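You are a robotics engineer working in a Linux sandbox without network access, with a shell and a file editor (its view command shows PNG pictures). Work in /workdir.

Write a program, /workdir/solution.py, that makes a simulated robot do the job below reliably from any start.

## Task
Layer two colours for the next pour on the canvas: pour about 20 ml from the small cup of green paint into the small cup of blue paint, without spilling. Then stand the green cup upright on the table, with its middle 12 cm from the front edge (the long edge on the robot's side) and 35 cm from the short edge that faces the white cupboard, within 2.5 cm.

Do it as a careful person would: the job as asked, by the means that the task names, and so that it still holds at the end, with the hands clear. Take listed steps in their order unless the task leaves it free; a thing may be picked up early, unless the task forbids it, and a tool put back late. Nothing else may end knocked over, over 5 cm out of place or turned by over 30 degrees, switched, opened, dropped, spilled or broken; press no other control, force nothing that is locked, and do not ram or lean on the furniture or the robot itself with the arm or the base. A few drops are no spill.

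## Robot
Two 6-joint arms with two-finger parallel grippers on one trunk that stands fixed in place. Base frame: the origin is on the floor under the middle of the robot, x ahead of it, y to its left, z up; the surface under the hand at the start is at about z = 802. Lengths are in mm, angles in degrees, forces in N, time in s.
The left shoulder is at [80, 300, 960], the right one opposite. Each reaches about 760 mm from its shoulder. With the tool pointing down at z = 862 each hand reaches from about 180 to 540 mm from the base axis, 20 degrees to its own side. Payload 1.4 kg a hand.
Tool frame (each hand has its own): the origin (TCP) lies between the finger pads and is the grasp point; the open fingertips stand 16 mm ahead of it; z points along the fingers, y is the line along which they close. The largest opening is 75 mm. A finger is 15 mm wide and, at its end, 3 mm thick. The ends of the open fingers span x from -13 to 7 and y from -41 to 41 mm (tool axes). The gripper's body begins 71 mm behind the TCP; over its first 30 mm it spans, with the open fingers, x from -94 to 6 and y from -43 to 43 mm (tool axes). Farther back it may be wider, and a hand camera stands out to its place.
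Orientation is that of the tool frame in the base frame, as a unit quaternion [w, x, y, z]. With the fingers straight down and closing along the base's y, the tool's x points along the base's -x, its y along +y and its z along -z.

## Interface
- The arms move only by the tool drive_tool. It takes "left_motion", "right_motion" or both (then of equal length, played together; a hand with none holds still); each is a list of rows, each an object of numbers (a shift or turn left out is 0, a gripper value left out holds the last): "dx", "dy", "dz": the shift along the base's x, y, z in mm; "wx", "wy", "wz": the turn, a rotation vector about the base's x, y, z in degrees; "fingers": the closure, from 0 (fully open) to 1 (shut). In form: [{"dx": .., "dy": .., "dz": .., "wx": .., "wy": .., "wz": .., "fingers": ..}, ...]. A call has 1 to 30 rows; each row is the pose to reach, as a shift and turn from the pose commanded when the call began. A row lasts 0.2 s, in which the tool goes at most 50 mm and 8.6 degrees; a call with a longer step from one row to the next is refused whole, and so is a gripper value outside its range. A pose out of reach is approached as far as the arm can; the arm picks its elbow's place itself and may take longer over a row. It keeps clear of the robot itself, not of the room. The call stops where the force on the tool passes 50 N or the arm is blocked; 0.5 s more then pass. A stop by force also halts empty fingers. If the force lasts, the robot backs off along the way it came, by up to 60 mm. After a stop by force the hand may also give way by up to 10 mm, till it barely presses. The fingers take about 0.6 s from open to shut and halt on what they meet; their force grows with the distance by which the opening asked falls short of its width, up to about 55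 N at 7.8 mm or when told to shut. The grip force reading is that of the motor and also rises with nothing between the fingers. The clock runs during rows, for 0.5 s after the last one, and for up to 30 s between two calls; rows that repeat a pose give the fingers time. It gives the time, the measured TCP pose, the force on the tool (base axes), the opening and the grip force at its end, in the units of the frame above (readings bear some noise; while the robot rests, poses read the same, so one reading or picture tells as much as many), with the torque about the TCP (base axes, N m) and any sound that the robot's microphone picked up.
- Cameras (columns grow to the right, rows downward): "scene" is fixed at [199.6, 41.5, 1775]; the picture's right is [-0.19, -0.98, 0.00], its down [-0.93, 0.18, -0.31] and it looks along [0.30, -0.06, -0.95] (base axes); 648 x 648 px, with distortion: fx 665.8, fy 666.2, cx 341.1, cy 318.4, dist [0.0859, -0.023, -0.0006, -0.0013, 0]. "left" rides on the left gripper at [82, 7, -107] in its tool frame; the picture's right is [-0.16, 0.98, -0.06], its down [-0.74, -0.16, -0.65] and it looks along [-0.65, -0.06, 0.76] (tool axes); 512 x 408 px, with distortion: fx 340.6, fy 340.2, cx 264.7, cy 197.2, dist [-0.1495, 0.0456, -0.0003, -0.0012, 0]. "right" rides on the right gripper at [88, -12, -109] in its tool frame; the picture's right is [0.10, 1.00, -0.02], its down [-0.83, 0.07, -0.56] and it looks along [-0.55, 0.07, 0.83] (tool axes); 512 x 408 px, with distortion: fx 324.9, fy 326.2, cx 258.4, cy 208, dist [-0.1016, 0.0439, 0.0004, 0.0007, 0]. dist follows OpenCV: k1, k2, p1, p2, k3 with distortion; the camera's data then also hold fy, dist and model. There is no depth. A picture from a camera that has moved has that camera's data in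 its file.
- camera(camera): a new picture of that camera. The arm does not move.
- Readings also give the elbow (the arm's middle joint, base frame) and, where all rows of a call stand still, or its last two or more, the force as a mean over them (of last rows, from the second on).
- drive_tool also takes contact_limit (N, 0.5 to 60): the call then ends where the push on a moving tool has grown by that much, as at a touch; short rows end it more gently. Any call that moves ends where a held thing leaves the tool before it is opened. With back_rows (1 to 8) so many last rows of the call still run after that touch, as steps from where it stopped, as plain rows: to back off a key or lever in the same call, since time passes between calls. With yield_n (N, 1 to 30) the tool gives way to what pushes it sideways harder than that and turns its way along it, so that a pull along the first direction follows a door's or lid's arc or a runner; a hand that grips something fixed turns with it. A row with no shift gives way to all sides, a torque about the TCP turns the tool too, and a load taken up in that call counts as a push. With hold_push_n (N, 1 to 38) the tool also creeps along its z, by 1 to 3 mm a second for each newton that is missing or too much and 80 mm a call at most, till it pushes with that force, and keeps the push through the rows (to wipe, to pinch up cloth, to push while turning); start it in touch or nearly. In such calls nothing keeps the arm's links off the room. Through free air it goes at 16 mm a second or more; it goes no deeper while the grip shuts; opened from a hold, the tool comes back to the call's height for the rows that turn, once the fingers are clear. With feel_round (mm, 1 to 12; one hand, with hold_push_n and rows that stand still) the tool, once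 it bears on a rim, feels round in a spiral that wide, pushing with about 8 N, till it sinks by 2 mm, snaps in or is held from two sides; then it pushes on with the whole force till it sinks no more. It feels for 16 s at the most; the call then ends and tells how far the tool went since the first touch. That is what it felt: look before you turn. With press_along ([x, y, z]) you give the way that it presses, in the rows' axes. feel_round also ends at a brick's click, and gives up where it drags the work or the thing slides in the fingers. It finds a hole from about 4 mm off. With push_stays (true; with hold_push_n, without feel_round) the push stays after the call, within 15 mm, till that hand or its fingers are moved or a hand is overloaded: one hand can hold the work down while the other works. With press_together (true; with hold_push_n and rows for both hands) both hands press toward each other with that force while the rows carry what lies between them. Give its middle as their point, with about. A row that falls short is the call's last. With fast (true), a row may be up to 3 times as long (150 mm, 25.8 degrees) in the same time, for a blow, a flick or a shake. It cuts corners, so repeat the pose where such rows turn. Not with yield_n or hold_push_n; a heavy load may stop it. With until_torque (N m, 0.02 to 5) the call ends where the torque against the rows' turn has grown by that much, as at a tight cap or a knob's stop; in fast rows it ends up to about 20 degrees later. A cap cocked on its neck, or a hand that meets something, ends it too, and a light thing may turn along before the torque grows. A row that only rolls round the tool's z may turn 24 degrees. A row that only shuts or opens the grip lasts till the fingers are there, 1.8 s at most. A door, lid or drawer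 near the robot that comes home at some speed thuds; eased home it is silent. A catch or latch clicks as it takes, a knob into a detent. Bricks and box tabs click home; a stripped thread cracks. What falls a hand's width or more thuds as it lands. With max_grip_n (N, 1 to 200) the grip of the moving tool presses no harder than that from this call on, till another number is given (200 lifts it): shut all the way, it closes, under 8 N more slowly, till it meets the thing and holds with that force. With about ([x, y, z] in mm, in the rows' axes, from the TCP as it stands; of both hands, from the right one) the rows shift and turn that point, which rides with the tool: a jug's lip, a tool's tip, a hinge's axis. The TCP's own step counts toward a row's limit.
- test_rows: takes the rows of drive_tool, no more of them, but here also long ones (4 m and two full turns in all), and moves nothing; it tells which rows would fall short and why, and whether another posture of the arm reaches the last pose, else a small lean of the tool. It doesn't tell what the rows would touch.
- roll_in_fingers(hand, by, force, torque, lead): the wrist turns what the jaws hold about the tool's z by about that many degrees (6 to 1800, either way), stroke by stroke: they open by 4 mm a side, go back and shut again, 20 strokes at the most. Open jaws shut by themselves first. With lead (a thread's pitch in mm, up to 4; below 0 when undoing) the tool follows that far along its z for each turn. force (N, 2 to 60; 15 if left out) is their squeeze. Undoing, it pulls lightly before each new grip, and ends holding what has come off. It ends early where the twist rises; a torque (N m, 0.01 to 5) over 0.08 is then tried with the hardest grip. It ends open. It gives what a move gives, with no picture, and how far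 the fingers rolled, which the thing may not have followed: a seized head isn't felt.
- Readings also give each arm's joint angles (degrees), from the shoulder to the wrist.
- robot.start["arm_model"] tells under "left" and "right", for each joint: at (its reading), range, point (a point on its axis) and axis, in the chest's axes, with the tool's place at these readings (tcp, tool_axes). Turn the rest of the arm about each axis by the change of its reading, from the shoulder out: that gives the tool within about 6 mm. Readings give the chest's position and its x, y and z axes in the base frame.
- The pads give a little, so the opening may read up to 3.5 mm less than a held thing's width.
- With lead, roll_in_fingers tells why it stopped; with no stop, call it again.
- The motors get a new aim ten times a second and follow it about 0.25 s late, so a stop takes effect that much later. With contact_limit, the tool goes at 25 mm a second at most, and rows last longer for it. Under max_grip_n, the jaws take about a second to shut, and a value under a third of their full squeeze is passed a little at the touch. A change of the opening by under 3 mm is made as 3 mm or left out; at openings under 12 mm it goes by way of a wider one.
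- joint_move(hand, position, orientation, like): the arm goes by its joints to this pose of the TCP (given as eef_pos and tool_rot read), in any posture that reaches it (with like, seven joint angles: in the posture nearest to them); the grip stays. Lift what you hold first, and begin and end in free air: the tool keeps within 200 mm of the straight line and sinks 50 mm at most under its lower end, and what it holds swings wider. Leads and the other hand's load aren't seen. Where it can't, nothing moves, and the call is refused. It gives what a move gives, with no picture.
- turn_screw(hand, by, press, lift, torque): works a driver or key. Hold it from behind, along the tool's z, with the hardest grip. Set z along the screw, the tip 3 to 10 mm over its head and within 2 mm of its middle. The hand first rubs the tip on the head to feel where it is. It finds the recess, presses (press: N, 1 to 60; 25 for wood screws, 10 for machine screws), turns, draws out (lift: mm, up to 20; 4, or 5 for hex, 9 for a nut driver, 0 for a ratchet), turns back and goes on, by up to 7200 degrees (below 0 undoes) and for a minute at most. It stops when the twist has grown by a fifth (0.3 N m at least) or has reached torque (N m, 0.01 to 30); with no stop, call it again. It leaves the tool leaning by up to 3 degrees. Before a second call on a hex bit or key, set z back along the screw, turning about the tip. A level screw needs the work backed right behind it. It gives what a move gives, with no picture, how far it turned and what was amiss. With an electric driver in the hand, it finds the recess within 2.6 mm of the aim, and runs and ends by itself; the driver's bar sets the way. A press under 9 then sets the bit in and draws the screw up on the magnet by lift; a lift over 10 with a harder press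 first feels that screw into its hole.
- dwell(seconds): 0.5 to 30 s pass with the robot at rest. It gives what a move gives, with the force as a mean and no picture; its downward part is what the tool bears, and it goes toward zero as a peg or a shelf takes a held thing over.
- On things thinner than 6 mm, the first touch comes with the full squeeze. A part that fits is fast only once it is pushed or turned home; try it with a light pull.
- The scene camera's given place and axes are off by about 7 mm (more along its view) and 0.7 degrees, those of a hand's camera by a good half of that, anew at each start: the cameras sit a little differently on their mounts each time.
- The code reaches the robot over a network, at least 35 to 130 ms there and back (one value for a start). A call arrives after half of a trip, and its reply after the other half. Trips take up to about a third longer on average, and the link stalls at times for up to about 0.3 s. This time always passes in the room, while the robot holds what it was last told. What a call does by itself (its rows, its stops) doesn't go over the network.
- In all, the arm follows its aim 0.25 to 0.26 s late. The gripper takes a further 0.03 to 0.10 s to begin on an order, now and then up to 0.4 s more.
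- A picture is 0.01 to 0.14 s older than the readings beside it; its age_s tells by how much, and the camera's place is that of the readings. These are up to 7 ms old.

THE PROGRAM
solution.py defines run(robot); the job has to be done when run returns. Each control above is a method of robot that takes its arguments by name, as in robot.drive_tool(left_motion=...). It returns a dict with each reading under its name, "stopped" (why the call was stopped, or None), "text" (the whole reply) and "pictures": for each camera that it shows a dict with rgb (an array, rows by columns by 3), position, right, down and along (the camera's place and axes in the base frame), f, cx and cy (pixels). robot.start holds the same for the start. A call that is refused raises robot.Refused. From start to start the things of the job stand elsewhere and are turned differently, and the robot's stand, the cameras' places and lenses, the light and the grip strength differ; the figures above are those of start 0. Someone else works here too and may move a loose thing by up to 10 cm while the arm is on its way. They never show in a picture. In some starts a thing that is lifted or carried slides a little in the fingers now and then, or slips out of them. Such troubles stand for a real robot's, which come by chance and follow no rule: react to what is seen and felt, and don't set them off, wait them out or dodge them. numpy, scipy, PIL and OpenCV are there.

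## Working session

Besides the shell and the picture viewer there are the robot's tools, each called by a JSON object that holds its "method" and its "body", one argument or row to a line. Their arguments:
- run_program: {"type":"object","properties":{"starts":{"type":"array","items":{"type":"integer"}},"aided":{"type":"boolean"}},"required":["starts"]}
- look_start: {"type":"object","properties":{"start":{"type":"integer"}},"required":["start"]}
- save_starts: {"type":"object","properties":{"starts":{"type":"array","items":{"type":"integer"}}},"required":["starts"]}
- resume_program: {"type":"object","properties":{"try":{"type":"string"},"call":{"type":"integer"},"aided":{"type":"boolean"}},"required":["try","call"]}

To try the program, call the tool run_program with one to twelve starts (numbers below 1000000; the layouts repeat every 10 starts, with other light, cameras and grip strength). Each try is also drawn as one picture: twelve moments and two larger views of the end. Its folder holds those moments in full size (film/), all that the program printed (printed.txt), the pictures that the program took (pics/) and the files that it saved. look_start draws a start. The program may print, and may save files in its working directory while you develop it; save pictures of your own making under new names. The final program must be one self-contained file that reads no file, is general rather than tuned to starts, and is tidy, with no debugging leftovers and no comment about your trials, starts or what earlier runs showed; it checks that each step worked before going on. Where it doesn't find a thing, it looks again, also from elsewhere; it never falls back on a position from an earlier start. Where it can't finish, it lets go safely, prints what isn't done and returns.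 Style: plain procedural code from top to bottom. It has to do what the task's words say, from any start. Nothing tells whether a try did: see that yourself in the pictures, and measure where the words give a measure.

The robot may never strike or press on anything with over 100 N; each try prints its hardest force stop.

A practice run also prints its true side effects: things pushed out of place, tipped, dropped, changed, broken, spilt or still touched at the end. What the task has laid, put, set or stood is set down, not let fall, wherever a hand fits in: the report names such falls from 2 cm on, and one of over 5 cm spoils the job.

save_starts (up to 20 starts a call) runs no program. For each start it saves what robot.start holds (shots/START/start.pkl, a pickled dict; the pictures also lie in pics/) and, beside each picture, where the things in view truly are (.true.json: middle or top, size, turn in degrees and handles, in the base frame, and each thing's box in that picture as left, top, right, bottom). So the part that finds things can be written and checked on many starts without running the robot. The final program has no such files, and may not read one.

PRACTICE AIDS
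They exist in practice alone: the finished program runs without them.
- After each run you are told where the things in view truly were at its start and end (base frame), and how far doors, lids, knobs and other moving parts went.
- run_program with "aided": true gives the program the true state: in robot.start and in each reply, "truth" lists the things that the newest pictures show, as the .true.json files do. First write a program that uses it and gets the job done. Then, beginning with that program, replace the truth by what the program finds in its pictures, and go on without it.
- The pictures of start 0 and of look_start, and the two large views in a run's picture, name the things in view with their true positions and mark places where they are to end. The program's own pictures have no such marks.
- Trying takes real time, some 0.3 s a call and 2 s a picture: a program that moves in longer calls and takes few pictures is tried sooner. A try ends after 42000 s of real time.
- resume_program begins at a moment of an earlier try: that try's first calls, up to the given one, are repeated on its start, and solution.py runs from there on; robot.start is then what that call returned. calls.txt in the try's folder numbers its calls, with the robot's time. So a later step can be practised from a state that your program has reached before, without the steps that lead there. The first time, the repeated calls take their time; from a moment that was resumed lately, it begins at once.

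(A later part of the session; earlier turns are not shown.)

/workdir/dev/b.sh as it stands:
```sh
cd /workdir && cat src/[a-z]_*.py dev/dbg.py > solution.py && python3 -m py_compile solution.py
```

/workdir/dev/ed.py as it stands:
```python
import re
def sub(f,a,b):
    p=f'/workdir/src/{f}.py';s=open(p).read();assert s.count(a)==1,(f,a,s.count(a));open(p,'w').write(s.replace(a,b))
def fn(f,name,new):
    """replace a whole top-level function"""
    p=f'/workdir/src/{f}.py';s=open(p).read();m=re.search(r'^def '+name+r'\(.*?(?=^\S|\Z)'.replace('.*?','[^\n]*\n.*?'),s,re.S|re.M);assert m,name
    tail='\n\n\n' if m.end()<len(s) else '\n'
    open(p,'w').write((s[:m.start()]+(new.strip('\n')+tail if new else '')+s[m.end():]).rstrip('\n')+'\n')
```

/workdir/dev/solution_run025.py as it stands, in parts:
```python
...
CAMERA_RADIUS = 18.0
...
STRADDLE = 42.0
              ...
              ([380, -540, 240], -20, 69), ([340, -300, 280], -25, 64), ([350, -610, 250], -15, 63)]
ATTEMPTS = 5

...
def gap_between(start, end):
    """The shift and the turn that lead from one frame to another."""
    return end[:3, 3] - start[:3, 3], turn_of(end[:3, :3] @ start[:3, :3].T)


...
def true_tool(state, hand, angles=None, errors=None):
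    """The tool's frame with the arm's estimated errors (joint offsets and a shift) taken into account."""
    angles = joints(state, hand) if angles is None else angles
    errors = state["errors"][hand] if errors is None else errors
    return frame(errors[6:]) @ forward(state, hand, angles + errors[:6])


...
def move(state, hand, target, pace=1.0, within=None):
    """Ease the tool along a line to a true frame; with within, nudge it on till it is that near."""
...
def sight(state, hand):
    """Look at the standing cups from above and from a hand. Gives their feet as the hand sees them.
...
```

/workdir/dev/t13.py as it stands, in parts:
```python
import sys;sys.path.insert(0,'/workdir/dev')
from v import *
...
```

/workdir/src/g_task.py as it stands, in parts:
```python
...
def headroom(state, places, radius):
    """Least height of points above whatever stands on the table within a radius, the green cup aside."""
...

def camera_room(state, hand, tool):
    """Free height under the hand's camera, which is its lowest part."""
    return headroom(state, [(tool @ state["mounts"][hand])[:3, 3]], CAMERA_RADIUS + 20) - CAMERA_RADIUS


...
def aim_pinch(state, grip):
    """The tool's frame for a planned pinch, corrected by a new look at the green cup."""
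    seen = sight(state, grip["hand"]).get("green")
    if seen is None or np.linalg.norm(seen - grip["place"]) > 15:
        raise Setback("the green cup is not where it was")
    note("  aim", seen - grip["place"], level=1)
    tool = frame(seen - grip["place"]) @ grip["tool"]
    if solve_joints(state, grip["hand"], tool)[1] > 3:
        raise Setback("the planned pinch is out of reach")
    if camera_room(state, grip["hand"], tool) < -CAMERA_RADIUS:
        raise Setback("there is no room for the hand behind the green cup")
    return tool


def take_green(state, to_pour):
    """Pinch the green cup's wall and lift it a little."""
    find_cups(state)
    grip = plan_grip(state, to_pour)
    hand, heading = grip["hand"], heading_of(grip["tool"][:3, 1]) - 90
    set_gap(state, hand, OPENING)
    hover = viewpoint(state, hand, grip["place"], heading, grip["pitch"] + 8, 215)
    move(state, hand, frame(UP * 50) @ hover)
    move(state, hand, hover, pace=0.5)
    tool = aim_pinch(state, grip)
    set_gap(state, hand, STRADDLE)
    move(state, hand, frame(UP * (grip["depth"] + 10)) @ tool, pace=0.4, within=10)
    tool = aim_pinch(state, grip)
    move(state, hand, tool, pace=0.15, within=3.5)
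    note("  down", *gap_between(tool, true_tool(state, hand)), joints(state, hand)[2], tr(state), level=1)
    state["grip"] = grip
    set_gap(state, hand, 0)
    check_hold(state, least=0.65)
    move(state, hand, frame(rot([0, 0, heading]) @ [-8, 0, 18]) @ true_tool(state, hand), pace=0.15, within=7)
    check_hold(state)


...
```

{"method": "run_program", "body": {
  "starts": [218,228,210,211,212,213,214,215,216,217,219,221]
}}

```text
start 218: the program ran to its end; ended at 302 s after 165 calls; force stops 0; side effects: none; picture: runs/026_start218/film.png
truly, at the start (base frame, mm): green paint cup middle [714.0, -39.0, 823.0], turned -97.0 degrees; blue paint cup middle [441.0, 71.0, 823.0], turned 46.0 degrees; painting table middle [784.0, 287.0, 397.0], turned -93.0 degrees; scale tare button middle [566.0, -303.0, 816.0], slid to -0.0 (shut 0.0, open 2.0); sponge middle [529.0, -463.0, 813.0]; scale middle [620.0, -216.0, 806.0], turned -64.0 degrees; water spray bottle middle [769.0, -468.0, 902.0], turned -142.0 degrees; wet canvas middle [823.0, 261.0, 814.0], turned -97.0 degrees; spray bottle trigger middle [792.0, -451.0, 964.0], turned to -0.0 degrees (shut 0.0, open 20.0); clear mixing cup middle [837.0, -307.0, 823.0], turned -88.0 degrees
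truly, at the end (base frame, mm): green paint cup middle [377.0, -190.0, 823.0], turned -66.0 degrees; blue paint cup middle [441.0, 71.0, 823.0], turned 46.0 degrees; painting table middle [784.0, 287.0, 397.0], turned -93.0 degrees; sponge middle [529.0, -463.0, 813.0]; scale tare button middle [566.0, -303.0, 816.0], slid to -0.0 (shut 0.0, open 2.0); scale middle [620.0, -216.0, 806.0], turned -64.0 degrees
truly, parts that move: scale tare button slides from 0 (shut) to 2 (open) mm: -0 at the start, -0 to -0 on the way, -0 at the end; spray bottle trigger turns from 0 (shut) to 20 (open) degrees: -0 at the start, -0 to -0 on the way, -0 at the end; orange pot lid turns from 0 (shut) to 130 (open) degrees: -0 at the start, -0 to -0 on the way, -0 at the end
Setback: the green cup hangs too low in the fingers.
Setback: the green cup hangs too low in the fingers.
Poured about 22 ml.
The green cup stands 4 mm from its place.

start 228: the program ran to its end; ended at 232 s after 134 calls; force stops 0; side effects: none; picture: runs/026_start228/film.png
truly, at the start (base frame, mm): green paint cup middle [714.0, -39.0, 823.0], turned -97.0 degrees; blue paint cup middle [441.0, 71.0, 823.0], turned 46.0 degrees; painting table middle [784.0, 287.0, 397.0], turned -93.0 degrees; scale tare button middle [566.0, -303.0, 816.0], slid to -0.0 (shut 0.0, open 2.0); sponge middle [529.0, -463.0, 813.0]; scale middle [620.0, -216.0, 806.0], turned -64.0 degrees; water spray bottle middle [769.0, -468.0, 902.0], turned -142.0 degrees; wet canvas middle [823.0, 261.0, 814.0], turned -97.0 degrees; spray bottle trigger middle [792.0, -451.0, 964.0], turned to -0.0 degrees (shut 0.0, open 20.0); white paint cup middle [655.0, 662.0, 844.0], turned -93.0 degrees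; clear mixing cup middle [837.0, -307.0, 823.0], turned -88.0 degrees
truly, at the end (base frame, mm): green paint cup middle [388.0, -192.0, 823.0], turned -84.0 degrees; blue paint cup middle [441.0, 71.0, 823.0], turned 46.0 degrees; painting table middle [784.0, 287.0, 397.0], turned -93.0 degrees; scale tare button middle [566.0, -303.0, 816.0], slid to -0.0 (shut 0.0, open 2.0); sponge middle [529.0, -463.0, 813.0]; scale middle [620.0, -216.0, 806.0], turned -64.0 degrees
truly, parts that move: scale tare button slides from 0 (shut) to 2 (open) mm: -0 at the start, -0 to -0 on the way, -0 at the end; spray bottle trigger turns from 0 (shut) to 20 (open) degrees: -0 at the start, -0 to -0 on the way, -0 at the end; orange pot lid turns from 0 (shut) to 130 (open) degrees: -0 at the start, -0 to -0 on the way, -0 at the end
Poured about 23 ml.
The green cup stands 8 mm from its place.

start 210: the program ran to its end; ended at 236 s after 136 calls; force stops 0; side effects: none; picture: runs/026_start210/film.png
truly, at the start (base frame, mm): green paint cup middle [702.0, -57.0, 828.0], turned -149.0 degrees; blue paint cup middle [481.0, 63.0, 828.0], turned -93.0 degrees; painting table middle [803.0, 292.0, 402.0], turned -96.0 degrees; sponge middle [528.0, -430.0, 818.0]; scale tare button middle [592.0, -370.0, 821.0], slid to -0.0 (shut 0.0, open 2.0); scale middle [622.0, -273.0, 811.0], turned -49.0 degrees; water spray bottle middle [697.0, -492.0, 907.0], turned -69.0 degrees; orange pot lid middle [754.0, -381.0, 844.0], turned to -0.0 degrees (shut 0.0, open 130.0); orange-lidded pot middle [755.0, -380.0, 822.0], turned -47.0 degrees; clear mixing cup middle [831.0, -316.0, 828.0], turned -99.0 degrees; clear mixing cup middle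 [828.0, -219.0, 828.0], turned -98.0 degrees
truly, at the end (base frame, mm): green paint cup middle [379.0, -160.0, 828.0], turned -142.0 degrees; blue paint cup middle [481.0, 63.0, 828.0], turned -93.0 degrees; painting table middle [803.0, 292.0, 402.0], turned -96.0 degrees; sponge middle [528.0, -430.0, 818.0]; scale tare button middle [592.0, -370.0, 821.0], slid to -0.0 (shut 0.0, open 2.0); scale middle [622.0, -273.0, 811.0], turned -49.0 degrees; water spray bottle middle [697.0, -492.0, 907.0], turned -69.0 degrees; orange pot lid middle [754.0, -381.0, 844.0], turned to -0.0 degrees (shut 0.0, open 130.0)
truly, parts that move: scale tare button slides from 0 (shut) to 2 (open) mm: -0 at the start, -0 to -0 on the way, -0 at the end; orange pot lid turns from 0 (shut) to 130 (open) degrees: -0 at the start, -0 to -0 on the way, -0 at the end; purple pot lid turns from 0 (shut) to 130 (open) degrees: -0 at the start, -0 to -0 on the way, -0 at the end; spray bottle trigger turns from 0 (shut) to 20 (open) degrees: -0 at the start, -0 to -0 on the way, -0 at the end
Poured about 20 ml.
The green cup stands 9 mm from its place.

start 211: the program ran to its end; ended at 225 s after 128 calls; force stops 0; side effects: none; picture: runs/026_start211/film.png
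truly, at the start (base frame, mm): green paint cup middle [742.0, 23.0, 826.0], turned -107.0 degrees; blue paint cup middle [498.0, 130.0, 826.0], turned 157.0 degrees; painting table middle [825.0, 336.0, 399.0], turned -92.0 degrees; sponge middle [596.0, -427.0, 816.0]; scale tare button middle [641.0, -340.0, 818.0], slid to -0.0 (shut 0.0, open 2.0); scale middle [673.0, -243.0, 808.0], turned -51.0 degrees; spray bottle trigger middle [770.0, -390.0, 966.0], turned to -0.0 degrees (shut 0.0, open 20.0); water spray bottle middle [785.0, -415.0, 904.0], turned -59.0 degrees; orange pot lid middle [829.0, -354.0, 841.0], turned to -0.0 degrees (shut 0.0, open 130.0); orange-lidded pot middle [830.0, -353.0, 819.0], turned -74.0 degrees
truly, at the end (base frame, mm): green paint cup middle [430.0, -152.0, 826.0], turned -166.0 degrees; blue paint cup middle [498.0, 130.0, 826.0], turned 157.0 degrees; painting table middle [825.0, 336.0, 399.0], turned -92.0 degrees; sponge middle [596.0, -427.0, 816.0]; scale tare button middle [641.0, -340.0, 818.0], slid to -0.0 (shut 0.0, open 2.0); scale middle [673.0, -243.0, 808.0], turned -51.0 degrees; spray bottle trigger middle [770.0, -390.0, 966.0], turned to -0.0 degrees (shut 0.0, open 20.0)
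truly, parts that move: scale tare button slides from 0 (shut) to 2 (open) mm: -0 at the start, -0 to -0 on the way, -0 at the end; spray bottle trigger turns from 0 (shut) to 20 (open) degrees: -0 at the start, -0 to -0 on the way, -0 at the end; orange pot lid turns from 0 (shut) to 130 (open) degrees: -0 at the start, -0 to -0 on the way, -0 at the end
Poured about 20 ml.
The green cup stands 3 mm from its place.

start 212: the program ran to its end; ended at 174 s after 105 calls; force stops 0; side effects: none; picture: runs/026_start212/film.png
truly, at the start (base frame, mm): green paint cup middle [702.0, -64.0, 823.0], turned -54.0 degrees; blue paint cup middle [532.0, 59.0, 823.0], turned 57.0 degrees; painting table middle [836.0, 251.0, 397.0], turned -95.0 degrees; scale tare button middle [586.0, -226.0, 816.0], slid to -0.0 (shut 0.0, open 2.0); sponge middle [548.0, -494.0, 813.0]; scale middle [680.0, -265.0, 806.0], turned -145.0 degrees; orange-lidded pot middle [814.0, -407.0, 817.0], turned -66.0 degrees
truly, at the end (base frame, mm): green paint cup middle [416.0, -219.0, 823.0], turned -60.0 degrees; blue paint cup middle [532.0, 59.0, 823.0], turned 57.0 degrees; painting table middle [836.0, 251.0, 397.0], turned -95.0 degrees; scale tare button middle [586.0, -226.0, 816.0], slid to -0.0 (shut 0.0, open 2.0); sponge middle [548.0, -494.0, 813.0]; scale middle [680.0, -265.0, 806.0], turned -145.0 degrees
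truly, parts that move: scale tare button slides from 0 (shut) to 2 (open) mm: -0 at the start, -0 to -0 on the way, -0 at the end; spray bottle trigger turns from 0 (shut) to 20 (open) degrees: -0 at the start, -0 to -0 on the way, -0 at the end; orange pot lid turns from 0 (shut) to 130 (open) degrees: -0 at the start, -0 to -0 on the way, -0 at the end
Poured about 21 ml.
The green cup stands 2 mm from its place.

start 213: the program ran to its end; ended at 160 s after 97 calls; force stops 0; side effects: none; picture: runs/026_start213/film.png
truly, at the start (base frame, mm): green paint cup middle [644.0, -19.0, 824.0], turned 36.0 degrees; blue paint cup middle [531.0, 59.0, 824.0], turned 137.0 degrees; painting table middle [840.0, 321.0, 398.0], turned -92.0 degrees; scale tare button middle [586.0, -242.0, 817.0], slid to -0.0 (shut 0.0, open 2.0); scale middle [684.0, -214.0, 807.0], turned -107.0 degrees; sponge middle [688.0, -420.0, 814.0]; wet canvas middle [823.0, 354.0, 815.0], turned -59.0 degrees
truly, at the end (base frame, mm): green paint cup middle [437.0, -167.0, 824.0], turned 31.0 degrees; blue paint cup middle [531.0, 59.0, 824.0], turned 137.0 degrees; painting table middle [840.0, 321.0, 398.0], turned -92.0 degrees; scale tare button middle [586.0, -242.0, 817.0], slid to -0.0 (shut 0.0, open 2.0); sponge middle [688.0, -420.0, 814.0]; scale middle [684.0, -214.0, 807.0], turned -107.0 degrees
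truly, parts that move: scale tare button slides from 0 (shut) to 2 (open) mm: -0 at the start, -0 to -0 on the way, -0 at the end; spray bottle trigger turns from 0 (shut) to 20 (open) degrees: -0 at the start, -0 to -0 on the way, -0 at the end; orange pot lid turns from 0 (shut) to 130 (open) degrees: -0 at the start, -0 to -0 on the way, -0 at the end
Poured about 21 ml.
The green cup stands 2 mm from its place.

start 214: the program ran to its end; ended at 182 s after 100 calls; force stops 0; side effects: none; picture: runs/026_start214/film.png
truly, at the start (base frame, mm): green paint cup middle [696.0, 99.0, 826.0], turned -23.0 degrees; blue paint cup middle [568.0, 147.0, 826.0], turned -140.0 degrees; painting table middle [809.0, 433.0, 400.0], turned -86.0 degrees; scale tare button middle [648.0, -245.0, 819.0], slid to -0.0 (shut 0.0, open 2.0); sponge middle [657.0, -341.0, 816.0]; scale middle [703.0, -158.0, 809.0], turned -65.0 degrees
truly, at the end (base frame, mm): green paint cup middle [467.0, -92.0, 826.0], turned -91.0 degrees; blue paint cup middle [568.0, 147.0, 826.0], turned -140.0 degrees; painting table middle [809.0, 433.0, 400.0], turned -86.0 degrees; sponge middle [657.0, -341.0, 816.0]; scale tare button middle [648.0, -245.0, 819.0], slid to -0.0 (shut 0.0, open 2.0)
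truly, parts that move: scale tare button slides from 0 (shut) to 2 (open) mm: -0 at the start, -0 to -0 on the way, -0 at the end; spray bottle trigger turns from 0 (shut) to 20 (open) degrees: -0 at the start, -0 to -0 on the way, -0 at the end; orange pot lid turns from 0 (shut) to 130 (open) degrees: -0 at the start, -0 to -0 on the way, -0 at the end
Poured about 22 ml.
The green cup stands 5 mm from its place.

start 215: the program ran to its end; ended at 170 s after 102 calls; force stops 0; side effects: none; picture: runs/026_start215/film.png
truly, at the start (base frame, mm): green paint cup middle [694.0, -96.0, 831.0], turned 71.0 degrees; blue paint cup middle [488.0, 51.0, 831.0], turned 4.0 degrees; painting table middle [840.0, 248.0, 405.0], turned -94.0 degrees; scale tare button middle [615.0, -395.0, 824.0], slid to -0.0 (shut 0.0, open 2.0); scale middle [684.0, -320.0, 814.0], turned -75.0 degrees; sponge middle [661.0, -500.0, 821.0]; water spray bottle middle [770.0, -504.0, 910.0], turned -61.0 degrees
truly, at the end (base frame, mm): green paint cup middle [426.0, -218.0, 831.0], turned 59.0 degrees; blue paint cup middle [488.0, 51.0, 831.0], turned 4.0 degrees; painting table middle [840.0, 248.0, 405.0], turned -94.0 degrees; scale tare button middle [615.0, -395.0, 824.0], slid to -0.0 (shut 0.0, open 2.0); scale middle [684.0, -320.0, 814.0], turned -75.0 degrees; sponge middle [661.0, -500.0, 821.0]
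truly, parts that move: scale tare button slides from 0 (shut) to 2 (open) mm: -0 at the start, -0 to -0 on the way, -0 at the end; spray bottle trigger turns from 0 (shut) to 20 (open) degrees: -0 at the start, -0 to -0 on the way, -0 at the end; orange pot lid turns from 0 (shut) to 130 (open) degrees: -0 at the start, -0 to -0 on the way, -0 at the end
Poured about 22 ml.
The green cup stands 3 mm from its place.

start 216: the program ran to its end; ended at 165 s after 100 calls; force stops 0; side effects: none; picture: runs/026_start216/film.png
truly, at the start (base frame, mm): green paint cup middle [647.0, 39.0, 832.0], turned -37.0 degrees; blue paint cup middle [521.0, 118.0, 832.0], turned -88.0 degrees; painting table middle [764.0, 402.0, 405.0], turned -84.0 degrees; scale tare button middle [601.0, -200.0, 824.0], slid to -0.0 (shut 0.0, open 2.0); sponge middle [685.0, -321.0, 822.0]; scale middle [688.0, -146.0, 814.0], turned -91.0 degrees; wet canvas middle [787.0, 463.0, 823.0], turned -48.0 degrees
truly, at the end (base frame, mm): green paint cup middle [432.0, -137.0, 832.0], turned -42.0 degrees; blue paint cup middle [521.0, 118.0, 832.0], turned -88.0 degrees; painting table middle [764.0, 402.0, 405.0], turned -84.0 degrees; scale tare button middle [601.0, -200.0, 824.0], slid to -0.0 (shut 0.0, open 2.0); sponge middle [685.0, -321.0, 822.0]; scale middle [688.0, -146.0, 814.0], turned -91.0 degrees
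truly, parts that move: scale tare button slides from 0 (shut) to 2 (open) mm: -0 at the start, -0 to -0 on the way, -0 at the end; orange pot lid turns from 0 (shut) to 130 (open) degrees: -0 at the start, -0 to -0 on the way, -0 at the end; spray bottle trigger turns from 0 (shut) to 20 (open) degrees: -0 at the start, -0 to -0 on the way, -0 at the end
Poured about 22 ml.
The green cup stands 4 mm from its place.

start 217: the program ran to its end; ended at 177 s after 102 calls; force stops 0; side effects: none; picture: runs/026_start217/film.png
truly, at the start (base frame, mm): green paint cup middle [713.0, -13.0, 822.0], turned 104.0 degrees; blue paint cup middle [523.0, 127.0, 822.0], turned -17.0 degrees; painting table middle [792.0, 314.0, 396.0], turned -93.0 degrees; scale tare button middle [560.0, -152.0, 815.0], slid to -0.0 (shut 0.0, open 2.0); sponge middle [591.0, -419.0, 812.0]; scale middle [655.0, -189.0, 805.0], turned -144.0 degrees; water spray bottle middle [751.0, -448.0, 901.0], turned -120.0 degrees; spray bottle trigger middle [766.0, -423.0, 963.0], turned to -0.0 degrees (shut 0.0, open 20.0); orange pot lid middle [828.0, -384.0, 838.0], turned to -0.0 degrees (shut 0.0, open 130.0); orange-lidded pot middle [830.0, -385.0, 816.0], turned -123.0 degrees
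truly, at the end (base frame, mm): green paint cup middle [382.0, -170.0, 822.0], turned 126.0 degrees; blue paint cup middle [523.0, 127.0, 822.0], turned -17.0 degrees; painting table middle [792.0, 314.0, 396.0], turned -93.0 degrees; sponge middle [591.0, -419.0, 812.0]; scale tare button middle [560.0, -152.0, 815.0], slid to -0.0 (shut 0.0, open 2.0); scale middle [655.0, -189.0, 805.0], turned -144.0 degrees; spray bottle trigger middle [766.0, -423.0, 963.0], turned to -0.0 degrees (shut 0.0, open 20.0); water spray bottle middle [751.0, -448.0, 901.0], turned -120.0 degrees
truly, parts that move: scale tare button slides from 0 (shut) to 2 (open) mm: -0 at the start, -0 to -0 on the way, -0 at the end; spray bottle trigger turns from 0 (shut) to 20 (open) degrees: -0 at the start, -0 to -0 on the way, -0 at the end; orange pot lid turns from 0 (shut) to 130 (open) degrees: -0 at the start, -0 to -0 on the way, -0 at the end
Poured about 22 ml.
The green cup stands 1 mm from its place.

start 219: the program ran to its end; ended at 320 s after 180 calls; force stops 0; side effects: none; picture: runs/026_start219/film.png
truly, at the start (base frame, mm): green paint cup middle [745.0, -25.0, 835.0], turned -104.0 degrees; blue paint cup middle [480.0, 125.0, 835.0], turned 128.0 degrees; painting table middle [864.0, 282.0, 409.0], turned -97.0 degrees; scale tare button middle [563.0, -186.0, 828.0], slid to -0.0 (shut 0.0, open 2.0); sponge middle [579.0, -433.0, 825.0]; scale middle [664.0, -204.0, 818.0], turned -132.0 degrees; spray bottle trigger middle [710.0, -450.0, 976.0], turned to -0.0 degrees (shut 0.0, open 20.0); water spray bottle middle [721.0, -476.0, 914.0], turned -67.0 degrees; orange pot lid middle [825.0, -402.0, 851.0], turned to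 -0.0 degrees (shut 0.0, open 130.0); orange-lidded pot middle [826.0, -403.0, 829.0], turned -126.0 degrees
truly, at the end (base frame, mm): green paint cup middle [440.0, -172.0, 835.0], turned -49.0 degrees; blue paint cup middle [480.0, 125.0, 835.0], turned 128.0 degrees; painting table middle [864.0, 282.0, 409.0], turned -97.0 degrees; scale tare button middle [563.0, -186.0, 828.0], slid to -0.0 (shut 0.0, open 2.0); sponge middle [579.0, -433.0, 825.0]; scale middle [664.0, -204.0, 818.0], turned -132.0 degrees; spray bottle trigger middle [710.0, -450.0, 976.0], turned to -0.0 degrees (shut 0.0, open 20.0); water spray bottle middle [721.0, -476.0, 914.0], turned -67.0 degrees
truly, parts that move: scale tare button slides from 0 (shut) to 2 (open) mm: -0 at the start, -0 to -0 on the way, -0 at the end; spray bottle trigger turns from 0 (shut) to 20 (open) degrees: -0 at the start, -0 to -0 on the way, -0 at the end; orange pot lid turns from 0 (shut) to 130 (open) degrees: -0 at the start, -0 to -0 on the way, -0 at the end
Setback: there is no room for the hand behind the green cup.
Setback: there is no room for the hand behind the green cup.
Setback: there is no room for the hand behind the green cup.
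Setback: there is no room for the hand behind the green cup.
Poured about 19 ml.
The green cup stands 10 mm from its place.

start 221: the program ran to its end; ended at 237 s after 132 calls; force stops 0; side effects: none; picture: runs/026_start221/film.png
truly, at the start (base frame, mm): green paint cup middle [742.0, 23.0, 826.0], turned -107.0 degrees; blue paint cup middle [498.0, 130.0, 826.0], turned 157.0 degrees; painting table middle [825.0, 336.0, 399.0], turned -92.0 degrees; sponge middle [596.0, -427.0, 816.0]; scale tare button middle [641.0, -340.0, 818.0], slid to -0.0 (shut 0.0, open 2.0); scale middle [673.0, -243.0, 808.0], turned -51.0 degrees
truly, at the end (base frame, mm): green paint cup middle [437.0, -155.0, 826.0], turned -149.0 degrees; blue paint cup middle [498.0, 130.0, 826.0], turned 157.0 degrees; painting table middle [825.0, 336.0, 399.0], turned -92.0 degrees; sponge middle [596.0, -427.0, 816.0]; scale tare button middle [641.0, -340.0, 818.0], slid to -0.0 (shut 0.0, open 2.0); scale middle [673.0, -243.0, 808.0], turned -51.0 degrees; spray bottle trigger middle [770.0, -390.0, 966.0], turned to -0.0 degrees (shut 0.0, open 20.0)
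truly, parts that move: scale tare button slides from 0 (shut) to 2 (open) mm: -0 at the start, -0 to -0 on the way, -0 at the end; orange pot lid turns from 0 (shut) to 130 (open) degrees: -0 at the start, -0 to -0 on the way, -0 at the end; spray bottle trigger turns from 0 (shut) to 20 (open) degrees: -0 at the start, -0 to -0 on the way, -0 at the end
Poured about 21 ml.
The green cup stands 8 mm from its place.
```

```bash
cd /workdir && cp solution.py dev/solution_run026.py && sh dev/b.sh
```

```text
(no output)
```

{"method": "run_program", "body": {
  "starts": [219,218],
  "aided": true
}}

```text
start 219: the program ran to its end; ended at 313 s after 183 calls; force stops 0; side effects: none; picture: runs/027_start219/film.png
truly, at the start (base frame, mm): green paint cup middle [745.0, -25.0, 835.0], turned -104.0 degrees; blue paint cup middle [480.0, 125.0, 835.0], turned 128.0 degrees; painting table middle [864.0, 282.0, 409.0], turned -97.0 degrees; scale tare button middle [563.0, -186.0, 828.0], slid to -0.0 (shut 0.0, open 2.0); sponge middle [579.0, -433.0, 825.0]; scale middle [664.0, -204.0, 818.0], turned -132.0 degrees; spray bottle trigger middle [710.0, -450.0, 976.0], turned to -0.0 degrees (shut 0.0, open 20.0); water spray bottle middle [721.0, -476.0, 914.0], turned -67.0 degrees; orange pot lid middle [825.0, -402.0, 851.0], turned to -0.0 degrees (shut 0.0, open 130.0); orange-lidded pot middle [826.0, -403.0, 829.0], turned -126.0 degrees
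truly, at the end (base frame, mm): green paint cup middle [440.0, -168.0, 835.0], turned -59.0 degrees; blue paint cup middle [480.0, 125.0, 835.0], turned 128.0 degrees; painting table middle [864.0, 282.0, 409.0], turned -97.0 degrees; scale tare button middle [563.0, -186.0, 828.0], slid to -0.0 (shut 0.0, open 2.0); sponge middle [579.0, -433.0, 825.0]; scale middle [664.0, -204.0, 818.0], turned -132.0 degrees; spray bottle trigger middle [710.0, -450.0, 976.0], turned to -0.0 degrees (shut 0.0, open 20.0); water spray bottle middle [721.0, -476.0, 914.0], turned -67.0 degrees
truly, parts that move: scale tare button slides from 0 (shut) to 2 (open) mm: -0 at the start, -0 to -0 on the way, -0 at the end; spray bottle trigger turns from 0 (shut) to 20 (open) degrees: -0 at the start, -0 to -0 on the way, -0 at the end; orange pot lid turns from 0 (shut) to 130 (open) degrees: -0 at the start, -0 to -0 on the way, -0 at the end
Setback: there is no room for the hand behind the green cup.
Setback: there is no room for the hand behind the green cup.
Setback: there is no room for the hand behind the green cup.
Poured about 21 ml.
The green cup stands 10 mm from its place.

start 218: the program ran to its end; ended at 282 s after 163 calls; force stops 0; side effects: none; picture: runs/027_start218/film.png
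truly, at the start (base frame, mm): green paint cup middle [714.0, -39.0, 823.0], turned -97.0 degrees; blue paint cup middle [441.0, 71.0, 823.0], turned 46.0 degrees; painting table middle [784.0, 287.0, 397.0], turned -93.0 degrees; scale tare button middle [566.0, -303.0, 816.0], slid to -0.0 (shut 0.0, open 2.0); sponge middle [529.0, -463.0, 813.0]; scale middle [620.0, -216.0, 806.0], turned -64.0 degrees; water spray bottle middle [769.0, -468.0, 902.0], turned -142.0 degrees; wet canvas middle [823.0, 261.0, 814.0], turned -97.0 degrees; spray bottle trigger middle [792.0, -451.0, 964.0], turned to -0.0 degrees (shut 0.0, open 20.0); clear mixing cup middle [837.0, -307.0, 823.0], turned -88.0 degrees
truly, at the end (base frame, mm): green paint cup middle [381.0, -189.0, 823.0], turned -79.0 degrees; blue paint cup middle [441.0, 71.0, 823.0], turned 46.0 degrees; painting table middle [784.0, 287.0, 397.0], turned -93.0 degrees; sponge middle [529.0, -463.0, 813.0]; scale tare button middle [566.0, -303.0, 816.0], slid to -0.0 (shut 0.0, open 2.0); scale middle [620.0, -216.0, 806.0], turned -64.0 degrees
truly, parts that move: scale tare button slides from 0 (shut) to 2 (open) mm: -0 at the start, -0 to -0 on the way, -0 at the end; spray bottle trigger turns from 0 (shut) to 20 (open) degrees: -0 at the start, -0 to -0 on the way, -0 at the end; orange pot lid turns from 0 (shut) to 130 (open) degrees: -0 at the start, -0 to -0 on the way, -0 at the end
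Setback: the green cup hangs too low in the fingers.
Poured about 20 ml.
The green cup stands 4 mm from its place.
```

```bash
cd /workdir && for d in runs/027_start219 runs/027_start218; do echo == $d; grep mount $d/out.txt; grep -v '^2|' $d/out.txt | sed -n '/STEP pour/,/tipped/p' | grep -E 'STEP|SETBACK|plan|aim|down|hold|carry|rest' | cut -c1-170; grep errors $d/out.txt | grep right | tail -1; done
```

```text
== runs/027_start219
0|mount left 4 [ 0.3 -1.6  1.1  0.  -0.  -0. ] 0.27
0|mount right 4 [ 6.4 -1.6 -5.3  0.1 -0.   0.1] 4.59
0|STEP pour 64.00
0|plan right -1 29 12 cost 14.20 room 5.16 [ 22.3  67.4  46.1   1.8 103.2  19.5]
1|  aim [ 2.1  0.6 -0. ]
1|  aim [2.7 0.1 0. ]
0|SETBACK there is no room for the hand behind the green cup
0|STEP pour 91.10
0|plan right -1 29 12 cost 15.11 room 5.16 [ 22.1  69.2  42.5   3.5 102.6  19.5]
1|  aim [2.2 1.8 0.2]
1|  aim [ 2.2 -0.   0.6]
0|SETBACK there is no room for the hand behind the green cup
0|STEP pour 116.30
0|plan right -1 29 12 cost 15.62 room 5.16 [ 22.1  70.   41.    4.2 102.5  19.5]
1|  aim [ 1.3  2.2 -0.1]
1|  aim [ 1.8 -0.9  1.2]
0|SETBACK there is no room for the hand behind the green cup
0|STEP pour 141.70
0|plan right -1 29 12 cost 15.87 room 5.16 [ 22.1  70.3  40.4   4.5 102.4  19.5]
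1|  aim [ 1.   1.7 -0.2]
1|  aim [ 1.2 -0.7 -0.2]
1|  down [-0.4  1.1  0.5] [-0.1  0.   0.2] 39.30 ('TRUE', [745.0, -25.0, 835.0], 0, [809.0, 861.0])
1|  hold 50 5.30 [ 2.3 -1.5  0.7] [ 0.7 -0.7  0. ] 0.90 at [738.4 -45.3 810.8] 1.46 ('TRUE', [737.0, -25.0, 836.0], 2, [808.0, 863.0])
1|  hold 51 5.30 [0.1 0.6 0. ] [ 0.7  0.5 -0. ] 0.92 at [728.8 -44.  828.9] 1.51 ('TRUE', [728.0, -24.0, 852.0], 2, [824.0, 880.0])
0|carry 22.00 to [588.8 -24.  809.3]
1|  hold 52 5.30 [-0.1 -0.1  0.1] [ 0.3 -0.2  0. ] 0.96 at [587.6 -24.2 829.5] 0.27 ('TRUE', [591.0, -3.0, 852.0], 1, [825.0, 878.0])
1|  rest [2.2 1.6 2.8] ('TRUE', [596.0, -1.0, 835.0], 0, [809.0, 862.0])
0|plan right -1 45 18 cost 0.00 room 40.92 [23.3 51.1 68.  11.6 78.8  4.4]
1|  aim [-1.7 -1.5  0.9]
1|  aim [-1.1 -4.5  0.5]
1|  down [1.2 0.6 2.4] [ 0.3  0.  -0.1] 69.70 ('TRUE', [596.0, -1.0, 835.0], 0, [809.0, 861.0])
1|  hold 58 5.90 [ 2.4 -2.3  1.7] [ 0.9  0.2 -0. ] 0.86 at [599.8 -23.7 808.9] 1.04 ('TRUE', [600.0, -4.0, 835.0], 0, [809.0, 862.0])
1|  hold 59 5.90 [ 0.5  0.1 -0.2] [-0.2 -0.2 -0. ] 0.84 at [591.3 -28.3 821.8] 1.04 ('TRUE', [590.0, -8.0, 847.0], 1, [819.0, 874.0])
0|carry 22.00 to [550.5  35.6 809.3]
1|  hold 61 5.90 [-1.  -1.   0.7] [-1.2  1.1 -0. ] 0.88 at [550.7  33.4 832.8] 1.57 ('TRUE', [552.0, 50.0, 858.0], 1, [831.0, 885.0])
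1|  hold 62 5.90 [ 0.8  0.5 -0.5] [ 0.7 -0.3  0. ] 0.88 at [526.2  60.2 890.5] 31.77 ('TRUE', [515.0, 86.0, 909.0], 32, [868.0, 951.0])
1|  errors right [-0.6  1.3 -2.4  5.   2.2 -2.3  2.  -8.6 -4. ]
== runs/027_start218
0|mount left 4 [-0.3 -3.4  0.4  0.  -0.1  0.2] 1.31
0|mount right 4 [ 5.  -1.9 -6.3  0.  -0.   0. ] 4.33
0|STEP pour 69.20
0|plan right -1 31 15 cost 6.29 room 16.77 [ 21.8  69.9  44.4  10.  104.7  14.1]
1|  aim [3.1 1.4 0.2]
1|  aim [  2.2 -10.6   9.4]
1|  down [ 0.7 -0.1 -0.3] [ 0.  -0.2  0.1] 42.30 ('TRUE', [714.0, -39.0, 823.0], 0, [797.0, 849.0])
1|  hold 35 3.80 [ 6.3  0.6 -5.3] [ 1.7  0.7 -0. ] 0.95 at [708.6 -37.  804.6] 1.81 ('TRUE', [716.0, -44.0, 824.0], 2, [796.0, 852.0])
0|SETBACK the green cup hangs too low in the fingers
0|STEP pour 105.90
0|plan right -1 31 15 cost 7.22 room 16.77 [ 21.2  71.3  41.4  11.6 104.   14. ]
1|  aim [2.4 1.  0.1]
1|  aim [  0.2 -11.9   8.9]
1|  down [-0.7 -0.1 -2.6] [-0.2  0.1 -0.1] 43.60 ('TRUE', [716.0, -44.0, 823.0], 0, [797.0, 849.0])
1|  hold 41 4.60 [ 6.1 -0.1 -3. ] [ 1.6 -0.1 -0. ] 0.92 at [705.  -43.8 803.9] 1.32 ('TRUE', [714.0, -51.0, 824.0], 2, [796.0, 851.0])
1|  hold 42 4.60 [0.9 0.3 0.7] [ 0.7 -1.1 -0. ] 0.96 at [699.5 -44.7 823.9] 2.25 ('TRUE', [707.0, -55.0, 844.0], 2, [816.0, 871.0])
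0|carry 22.00 to [599.5 -24.7 798.5]
1|  hold 43 4.90 [ 0.4 -0.1 -0.5] [-0.6  0.6  0. ] 0.97 at [597.4 -25.6 815.3] 1.48 ('TRUE', [605.0, -38.0, 840.0], 2, [812.0, 867.0])
1|  rest [1.6 1.1 0.1] ('TRUE', [609.0, -37.0, 823.0], 1, [797.0, 850.0])
0|plan right -1 45 18 cost 0.00 room 49.77 [20.  57.5 59.6 21.3 81.3 -1.9]
1|  aim [ 0.9  1.5 -0.1]
1|  aim [ 2.6 -1.6  1.5]
1|  down [1.8 0.8 2. ] [-0.  -0.3 -0.2] 57.70 ('TRUE', [609.0, -38.0, 823.0], 0, [797.0, 849.0])
1|  hold 49 5.40 [ 2.3 -2.5  1.7] [ 0.8  1.1 -0. ] 0.88 at [604.2 -28.5 798.9] 1.45 ('TRUE', [613.0, -40.0, 823.0], 1, [796.0, 850.0])
1|  hold 50 5.40 [-0.2  0.1  0.2] [ 0.4  0.4 -0. ] 0.84 at [595.8 -31.4 814. ] 2.43 ('TRUE', [605.0, -43.0, 838.0], 1, [811.0, 865.0])
0|carry 22.00 to [501.2  12.7 798.5]
1|  hold 52 5.40 [ 0.9 -0.7  0.2] [-1.5 -0.5  0. ] 0.81 at [502.9  13.  821. ] 1.75 ('TRUE', [512.0, -1.0, 844.0], 1, [817.0, 872.0])
1|  hold 53 5.40 [-0.6  0.4 -0.3] [ 0.5  0.6 -0. ] 0.89 at [474.7  34.7 877.9] 37.36 ('TRUE', [475.0, 33.0, 896.0], 37, [851.0, 941.0])
1|  errors right [ -0.5   0.2  -0.5  -2.7  -2.5   2.5 -23.7   4.    2.8]
```

```bash
cd /workdir && python3 - <<'EOF'
import sys;sys.path.insert(0,'/workdir/dev')
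from ed import *
sub('g_task','''def camera_room(state, hand, tool):
    """Free height under the hand's camera, which is its lowest part."""
    return headroom(state, [(tool @ state["mounts"][hand])[:3, 3]], CAMERA_RADIUS + 20) - CAMERA_RADIUS''','''def camera_room(state, hand, tool, margin=20):
    """Free height under the hand's camera, which is its lowest part, and within a margin round it."""
    return headroom(state, [(tool @ state["mounts"][hand])[:3, 3]], CAMERA_RADIUS + margin) - CAMERA_RADIUS''')
sub('g_task','''np.linalg.norm(seen - grip["place"]) > 15:''','''np.linalg.norm(seen - grip["place"]) > STRADDLE / 2:''')
sub('g_task','''camera_room(state, grip["hand"], tool) < -CAMERA_RADIUS''','''camera_room(state, grip["hand"], tool, margin=5) < -CAMERA_RADIUS''')
sub('g_task','''    tool = aim_pinch(state, grip)
    move(state, hand, tool, pace=0.15, within=3.5)
''','''    for _ in range(2):
        tool = aim_pinch(state, grip)
        if np.linalg.norm(gap_between(true_tool(state, hand), tool)[0]) > 4:
            move(state, hand, tool, pace=0.15, within=3.5)
''')
sub('a_head','ATTEMPTS = 5','ATTEMPTS = 7')
EOF
sh dev/b.sh; cat > dev/grips.sh <<'EOF'
for d in /workdir/runs/$1_start*; do echo == $d; grep -v '^2|' $d/out.txt | sed -n '/STEP pour/,$p' | grep -E 'SETBACK|plan|aim|down|hold|sight.*green \[' | awk '/plan/{n=0} /hold/{n++; if(n>1) next} {print}' | sed 's/^.|//; s/ at \[.*TRUE.,/ /; s/.TRUE.,//' | cut -c1-110; done
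EOF
```

```text
(no output)
```

{"method": "run_program", "body": {
  "starts": [219,218,221,210,38],
  "aided": true
}}

```text
start 219: the program ran to its end; ended at 236 s after 147 calls; force stops 0; side effects: none; picture: runs/028_start219/film.png
truly, at the start (base frame, mm): green paint cup middle [745.0, -25.0, 835.0], turned -104.0 degrees; blue paint cup middle [480.0, 125.0, 835.0], turned 128.0 degrees; painting table middle [864.0, 282.0, 409.0], turned -97.0 degrees; scale tare button middle [563.0, -186.0, 828.0], slid to -0.0 (shut 0.0, open 2.0); sponge middle [579.0, -433.0, 825.0]; scale middle [664.0, -204.0, 818.0], turned -132.0 degrees; spray bottle trigger middle [710.0, -450.0, 976.0], turned to -0.0 degrees (shut 0.0, open 20.0); water spray bottle middle [721.0, -476.0, 914.0], turned -67.0 degrees; orange pot lid middle [825.0, -402.0, 851.0], turned to -0.0 degrees (shut 0.0, open 130.0); orange-lidded pot middle [826.0, -403.0, 829.0], turned -126.0 degrees
truly, at the end (base frame, mm): green paint cup middle [440.0, -172.0, 835.0], turned -64.0 degrees; blue paint cup middle [480.0, 125.0, 835.0], turned 128.0 degrees; painting table middle [864.0, 282.0, 409.0], turned -97.0 degrees; scale tare button middle [563.0, -186.0, 828.0], slid to -0.0 (shut 0.0, open 2.0); sponge middle [579.0, -433.0, 825.0]; scale middle [664.0, -204.0, 818.0], turned -132.0 degrees; spray bottle trigger middle [710.0, -450.0, 976.0], turned to -0.0 degrees (shut 0.0, open 20.0); water spray bottle middle [721.0, -476.0, 914.0], turned -67.0 degrees
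truly, parts that move: scale tare button slides from 0 (shut) to 2 (open) mm: -0 at the start, -0 to -0 on the way, -0 at the end; spray bottle trigger turns from 0 (shut) to 20 (open) degrees: -0 at the start, -0 to -0 on the way, -0 at the end; orange pot lid turns from 0 (shut) to 130 (open) degrees: -0 at the start, -0 to -0 on the way, -0 at the end
Poured about 20 ml.
The green cup stands 10 mm from its place.

start 218: the program ran to its end; ended at 204 s after 120 calls; force stops 0; side effects: none; picture: runs/028_start218/film.png
truly, at the start (base frame, mm): green paint cup middle [714.0, -39.0, 823.0], turned -97.0 degrees; blue paint cup middle [441.0, 71.0, 823.0], turned 46.0 degrees; painting table middle [784.0, 287.0, 397.0], turned -93.0 degrees; scale tare button middle [566.0, -303.0, 816.0], slid to -0.0 (shut 0.0, open 2.0); sponge middle [529.0, -463.0, 813.0]; scale middle [620.0, -216.0, 806.0], turned -64.0 degrees; water spray bottle middle [769.0, -468.0, 902.0], turned -142.0 degrees; wet canvas middle [823.0, 261.0, 814.0], turned -97.0 degrees; spray bottle trigger middle [792.0, -451.0, 964.0], turned to -0.0 degrees (shut 0.0, open 20.0); clear mixing cup middle [837.0, -307.0, 823.0], turned -88.0 degrees
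truly, at the end (base frame, mm): green paint cup middle [380.0, -193.0, 823.0], turned -79.0 degrees; blue paint cup middle [441.0, 71.0, 823.0], turned 46.0 degrees; painting table middle [784.0, 287.0, 397.0], turned -93.0 degrees; sponge middle [529.0, -463.0, 813.0]; scale tare button middle [566.0, -303.0, 816.0], slid to -0.0 (shut 0.0, open 2.0); scale middle [620.0, -216.0, 806.0], turned -64.0 degrees
truly, parts that move: scale tare button slides from 0 (shut) to 2 (open) mm: -0 at the start, -0 to -0 on the way, -0 at the end; spray bottle trigger turns from 0 (shut) to 20 (open) degrees: -0 at the start, -0 to -0 on the way, -0 at the end; orange pot lid turns from 0 (shut) to 130 (open) degrees: -0 at the start, -0 to -0 on the way, -0 at the end
Poured about 24 ml.
The green cup stands 1 mm from its place.

start 221: the program ran to its end; ended at 237 s after 139 calls; force stops 0; side effects: none; picture: runs/028_start221/film.png
truly, at the start (base frame, mm): green paint cup middle [742.0, 23.0, 826.0], turned -107.0 degrees; blue paint cup middle [498.0, 130.0, 826.0], turned 157.0 degrees; painting table middle [825.0, 336.0, 399.0], turned -92.0 degrees; sponge middle [596.0, -427.0, 816.0]; scale tare button middle [641.0, -340.0, 818.0], slid to -0.0 (shut 0.0, open 2.0); scale middle [673.0, -243.0, 808.0], turned -51.0 degrees
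truly, at the end (base frame, mm): green paint cup middle [441.0, -155.0, 826.0], turned -164.0 degrees; blue paint cup middle [498.0, 130.0, 826.0], turned 157.0 degrees; painting table middle [825.0, 336.0, 399.0], turned -92.0 degrees; sponge middle [596.0, -427.0, 816.0]; scale tare button middle [641.0, -340.0, 818.0], slid to -0.0 (shut 0.0, open 2.0); scale middle [673.0, -243.0, 808.0], turned -51.0 degrees
truly, parts that move: scale tare button slides from 0 (shut) to 2 (open) mm: -0 at the start, -0 to -0 on the way, -0 at the end; orange pot lid turns from 0 (shut) to 130 (open) degrees: -0 at the start, -0 to -0 on the way, -0 at the end; spray bottle trigger turns from 0 (shut) to 20 (open) degrees: -0 at the start, -0 to -0 on the way, -0 at the end
Poured about 20 ml.
The green cup stands 12 mm from its place.

start 210: the program ran to its end; ended at 199 s after 121 calls; force stops 0; side effects: none; picture: runs/028_start210/film.png
truly, at the start (base frame, mm): green paint cup middle [702.0, -57.0, 828.0], turned -149.0 degrees; blue paint cup middle [481.0, 63.0, 828.0], turned -93.0 degrees; painting table middle [803.0, 292.0, 402.0], turned -96.0 degrees; sponge middle [528.0, -430.0, 818.0]; scale tare button middle [592.0, -370.0, 821.0], slid to -0.0 (shut 0.0, open 2.0); scale middle [622.0, -273.0, 811.0], turned -49.0 degrees; water spray bottle middle [697.0, -492.0, 907.0], turned -69.0 degrees; orange pot lid middle [754.0, -381.0, 844.0], turned to -0.0 degrees (shut 0.0, open 130.0); orange-lidded pot middle [755.0, -380.0, 822.0], turned -47.0 degrees; clear mixing cup middle [831.0, -316.0, 828.0], turned -99.0 degrees; clear mixing cup middle [828.0, -219.0, 828.0], turned -98.0 degrees
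truly, at the end (base frame, mm): green paint cup middle [379.0, -160.0, 828.0], turned -130.0 degrees; blue paint cup middle [481.0, 63.0, 828.0], turned -93.0 degrees; painting table middle [803.0, 292.0, 402.0], turned -96.0 degrees; sponge middle [528.0, -430.0, 818.0]; scale tare button middle [592.0, -370.0, 821.0], slid to -0.0 (shut 0.0, open 2.0); scale middle [622.0, -273.0, 811.0], turned -49.0 degrees; water spray bottle middle [697.0, -492.0, 907.0], turned -69.0 degrees; orange pot lid middle [754.0, -381.0, 844.0], turned to -0.0 degrees (shut 0.0, open 130.0)
truly, parts that move: scale tare button slides from 0 (shut) to 2 (open) mm: -0 at the start, -0 to -0 on the way, -0 at the end; orange pot lid turns from 0 (shut) to 130 (open) degrees: -0 at the start, -0 to -0 on the way, -0 at the end; purple pot lid turns from 0 (shut) to 130 (open) degrees: -0 at the start, -0 to -0 on the way, -0 at the end; spray bottle trigger turns from 0 (shut) to 20 (open) degrees: -0 at the start, -0 to -0 on the way, -0 at the end
Poured about 21 ml.
The green cup stands 10 mm from its place.

start 38: the program ran to its end; ended at 248 s after 146 calls; force stops 0; side effects: none; picture: runs/028_start38/film.png
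truly, at the start (base frame, mm): green paint cup middle [714.0, -39.0, 823.0], turned -97.0 degrees; blue paint cup middle [441.0, 71.0, 823.0], turned 46.0 degrees; painting table middle [784.0, 287.0, 397.0], turned -93.0 degrees; scale tare button middle [566.0, -303.0, 816.0], slid to -0.0 (shut 0.0, open 2.0); sponge middle [529.0, -463.0, 813.0]; scale middle [620.0, -216.0, 806.0], turned -64.0 degrees; water spray bottle middle [769.0, -468.0, 902.0], turned -142.0 degrees; wet canvas middle [823.0, 261.0, 814.0], turned -97.0 degrees
truly, at the end (base frame, mm): green paint cup middle [382.0, -189.0, 823.0], turned -63.0 degrees; blue paint cup middle [441.0, 71.0, 823.0], turned 46.0 degrees; painting table middle [784.0, 287.0, 397.0], turned -93.0 degrees; scale tare button middle [566.0, -303.0, 816.0], slid to -0.0 (shut 0.0, open 2.0); sponge middle [529.0, -463.0, 813.0]; scale middle [620.0, -216.0, 806.0], turned -64.0 degrees
truly, parts that move: scale tare button slides from 0 (shut) to 2 (open) mm: -0 at the start, -0 to -0 on the way, -0 at the end; spray bottle trigger turns from 0 (shut) to 20 (open) degrees: -0 at the start, -0 to -0 on the way, -0 at the end; orange pot lid turns from 0 (shut) to 130 (open) degrees: -0 at the start, -0 to -0 on the way, -0 at the end
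Poured about 19 ml.
The green cup stands 3 mm from its place.
```

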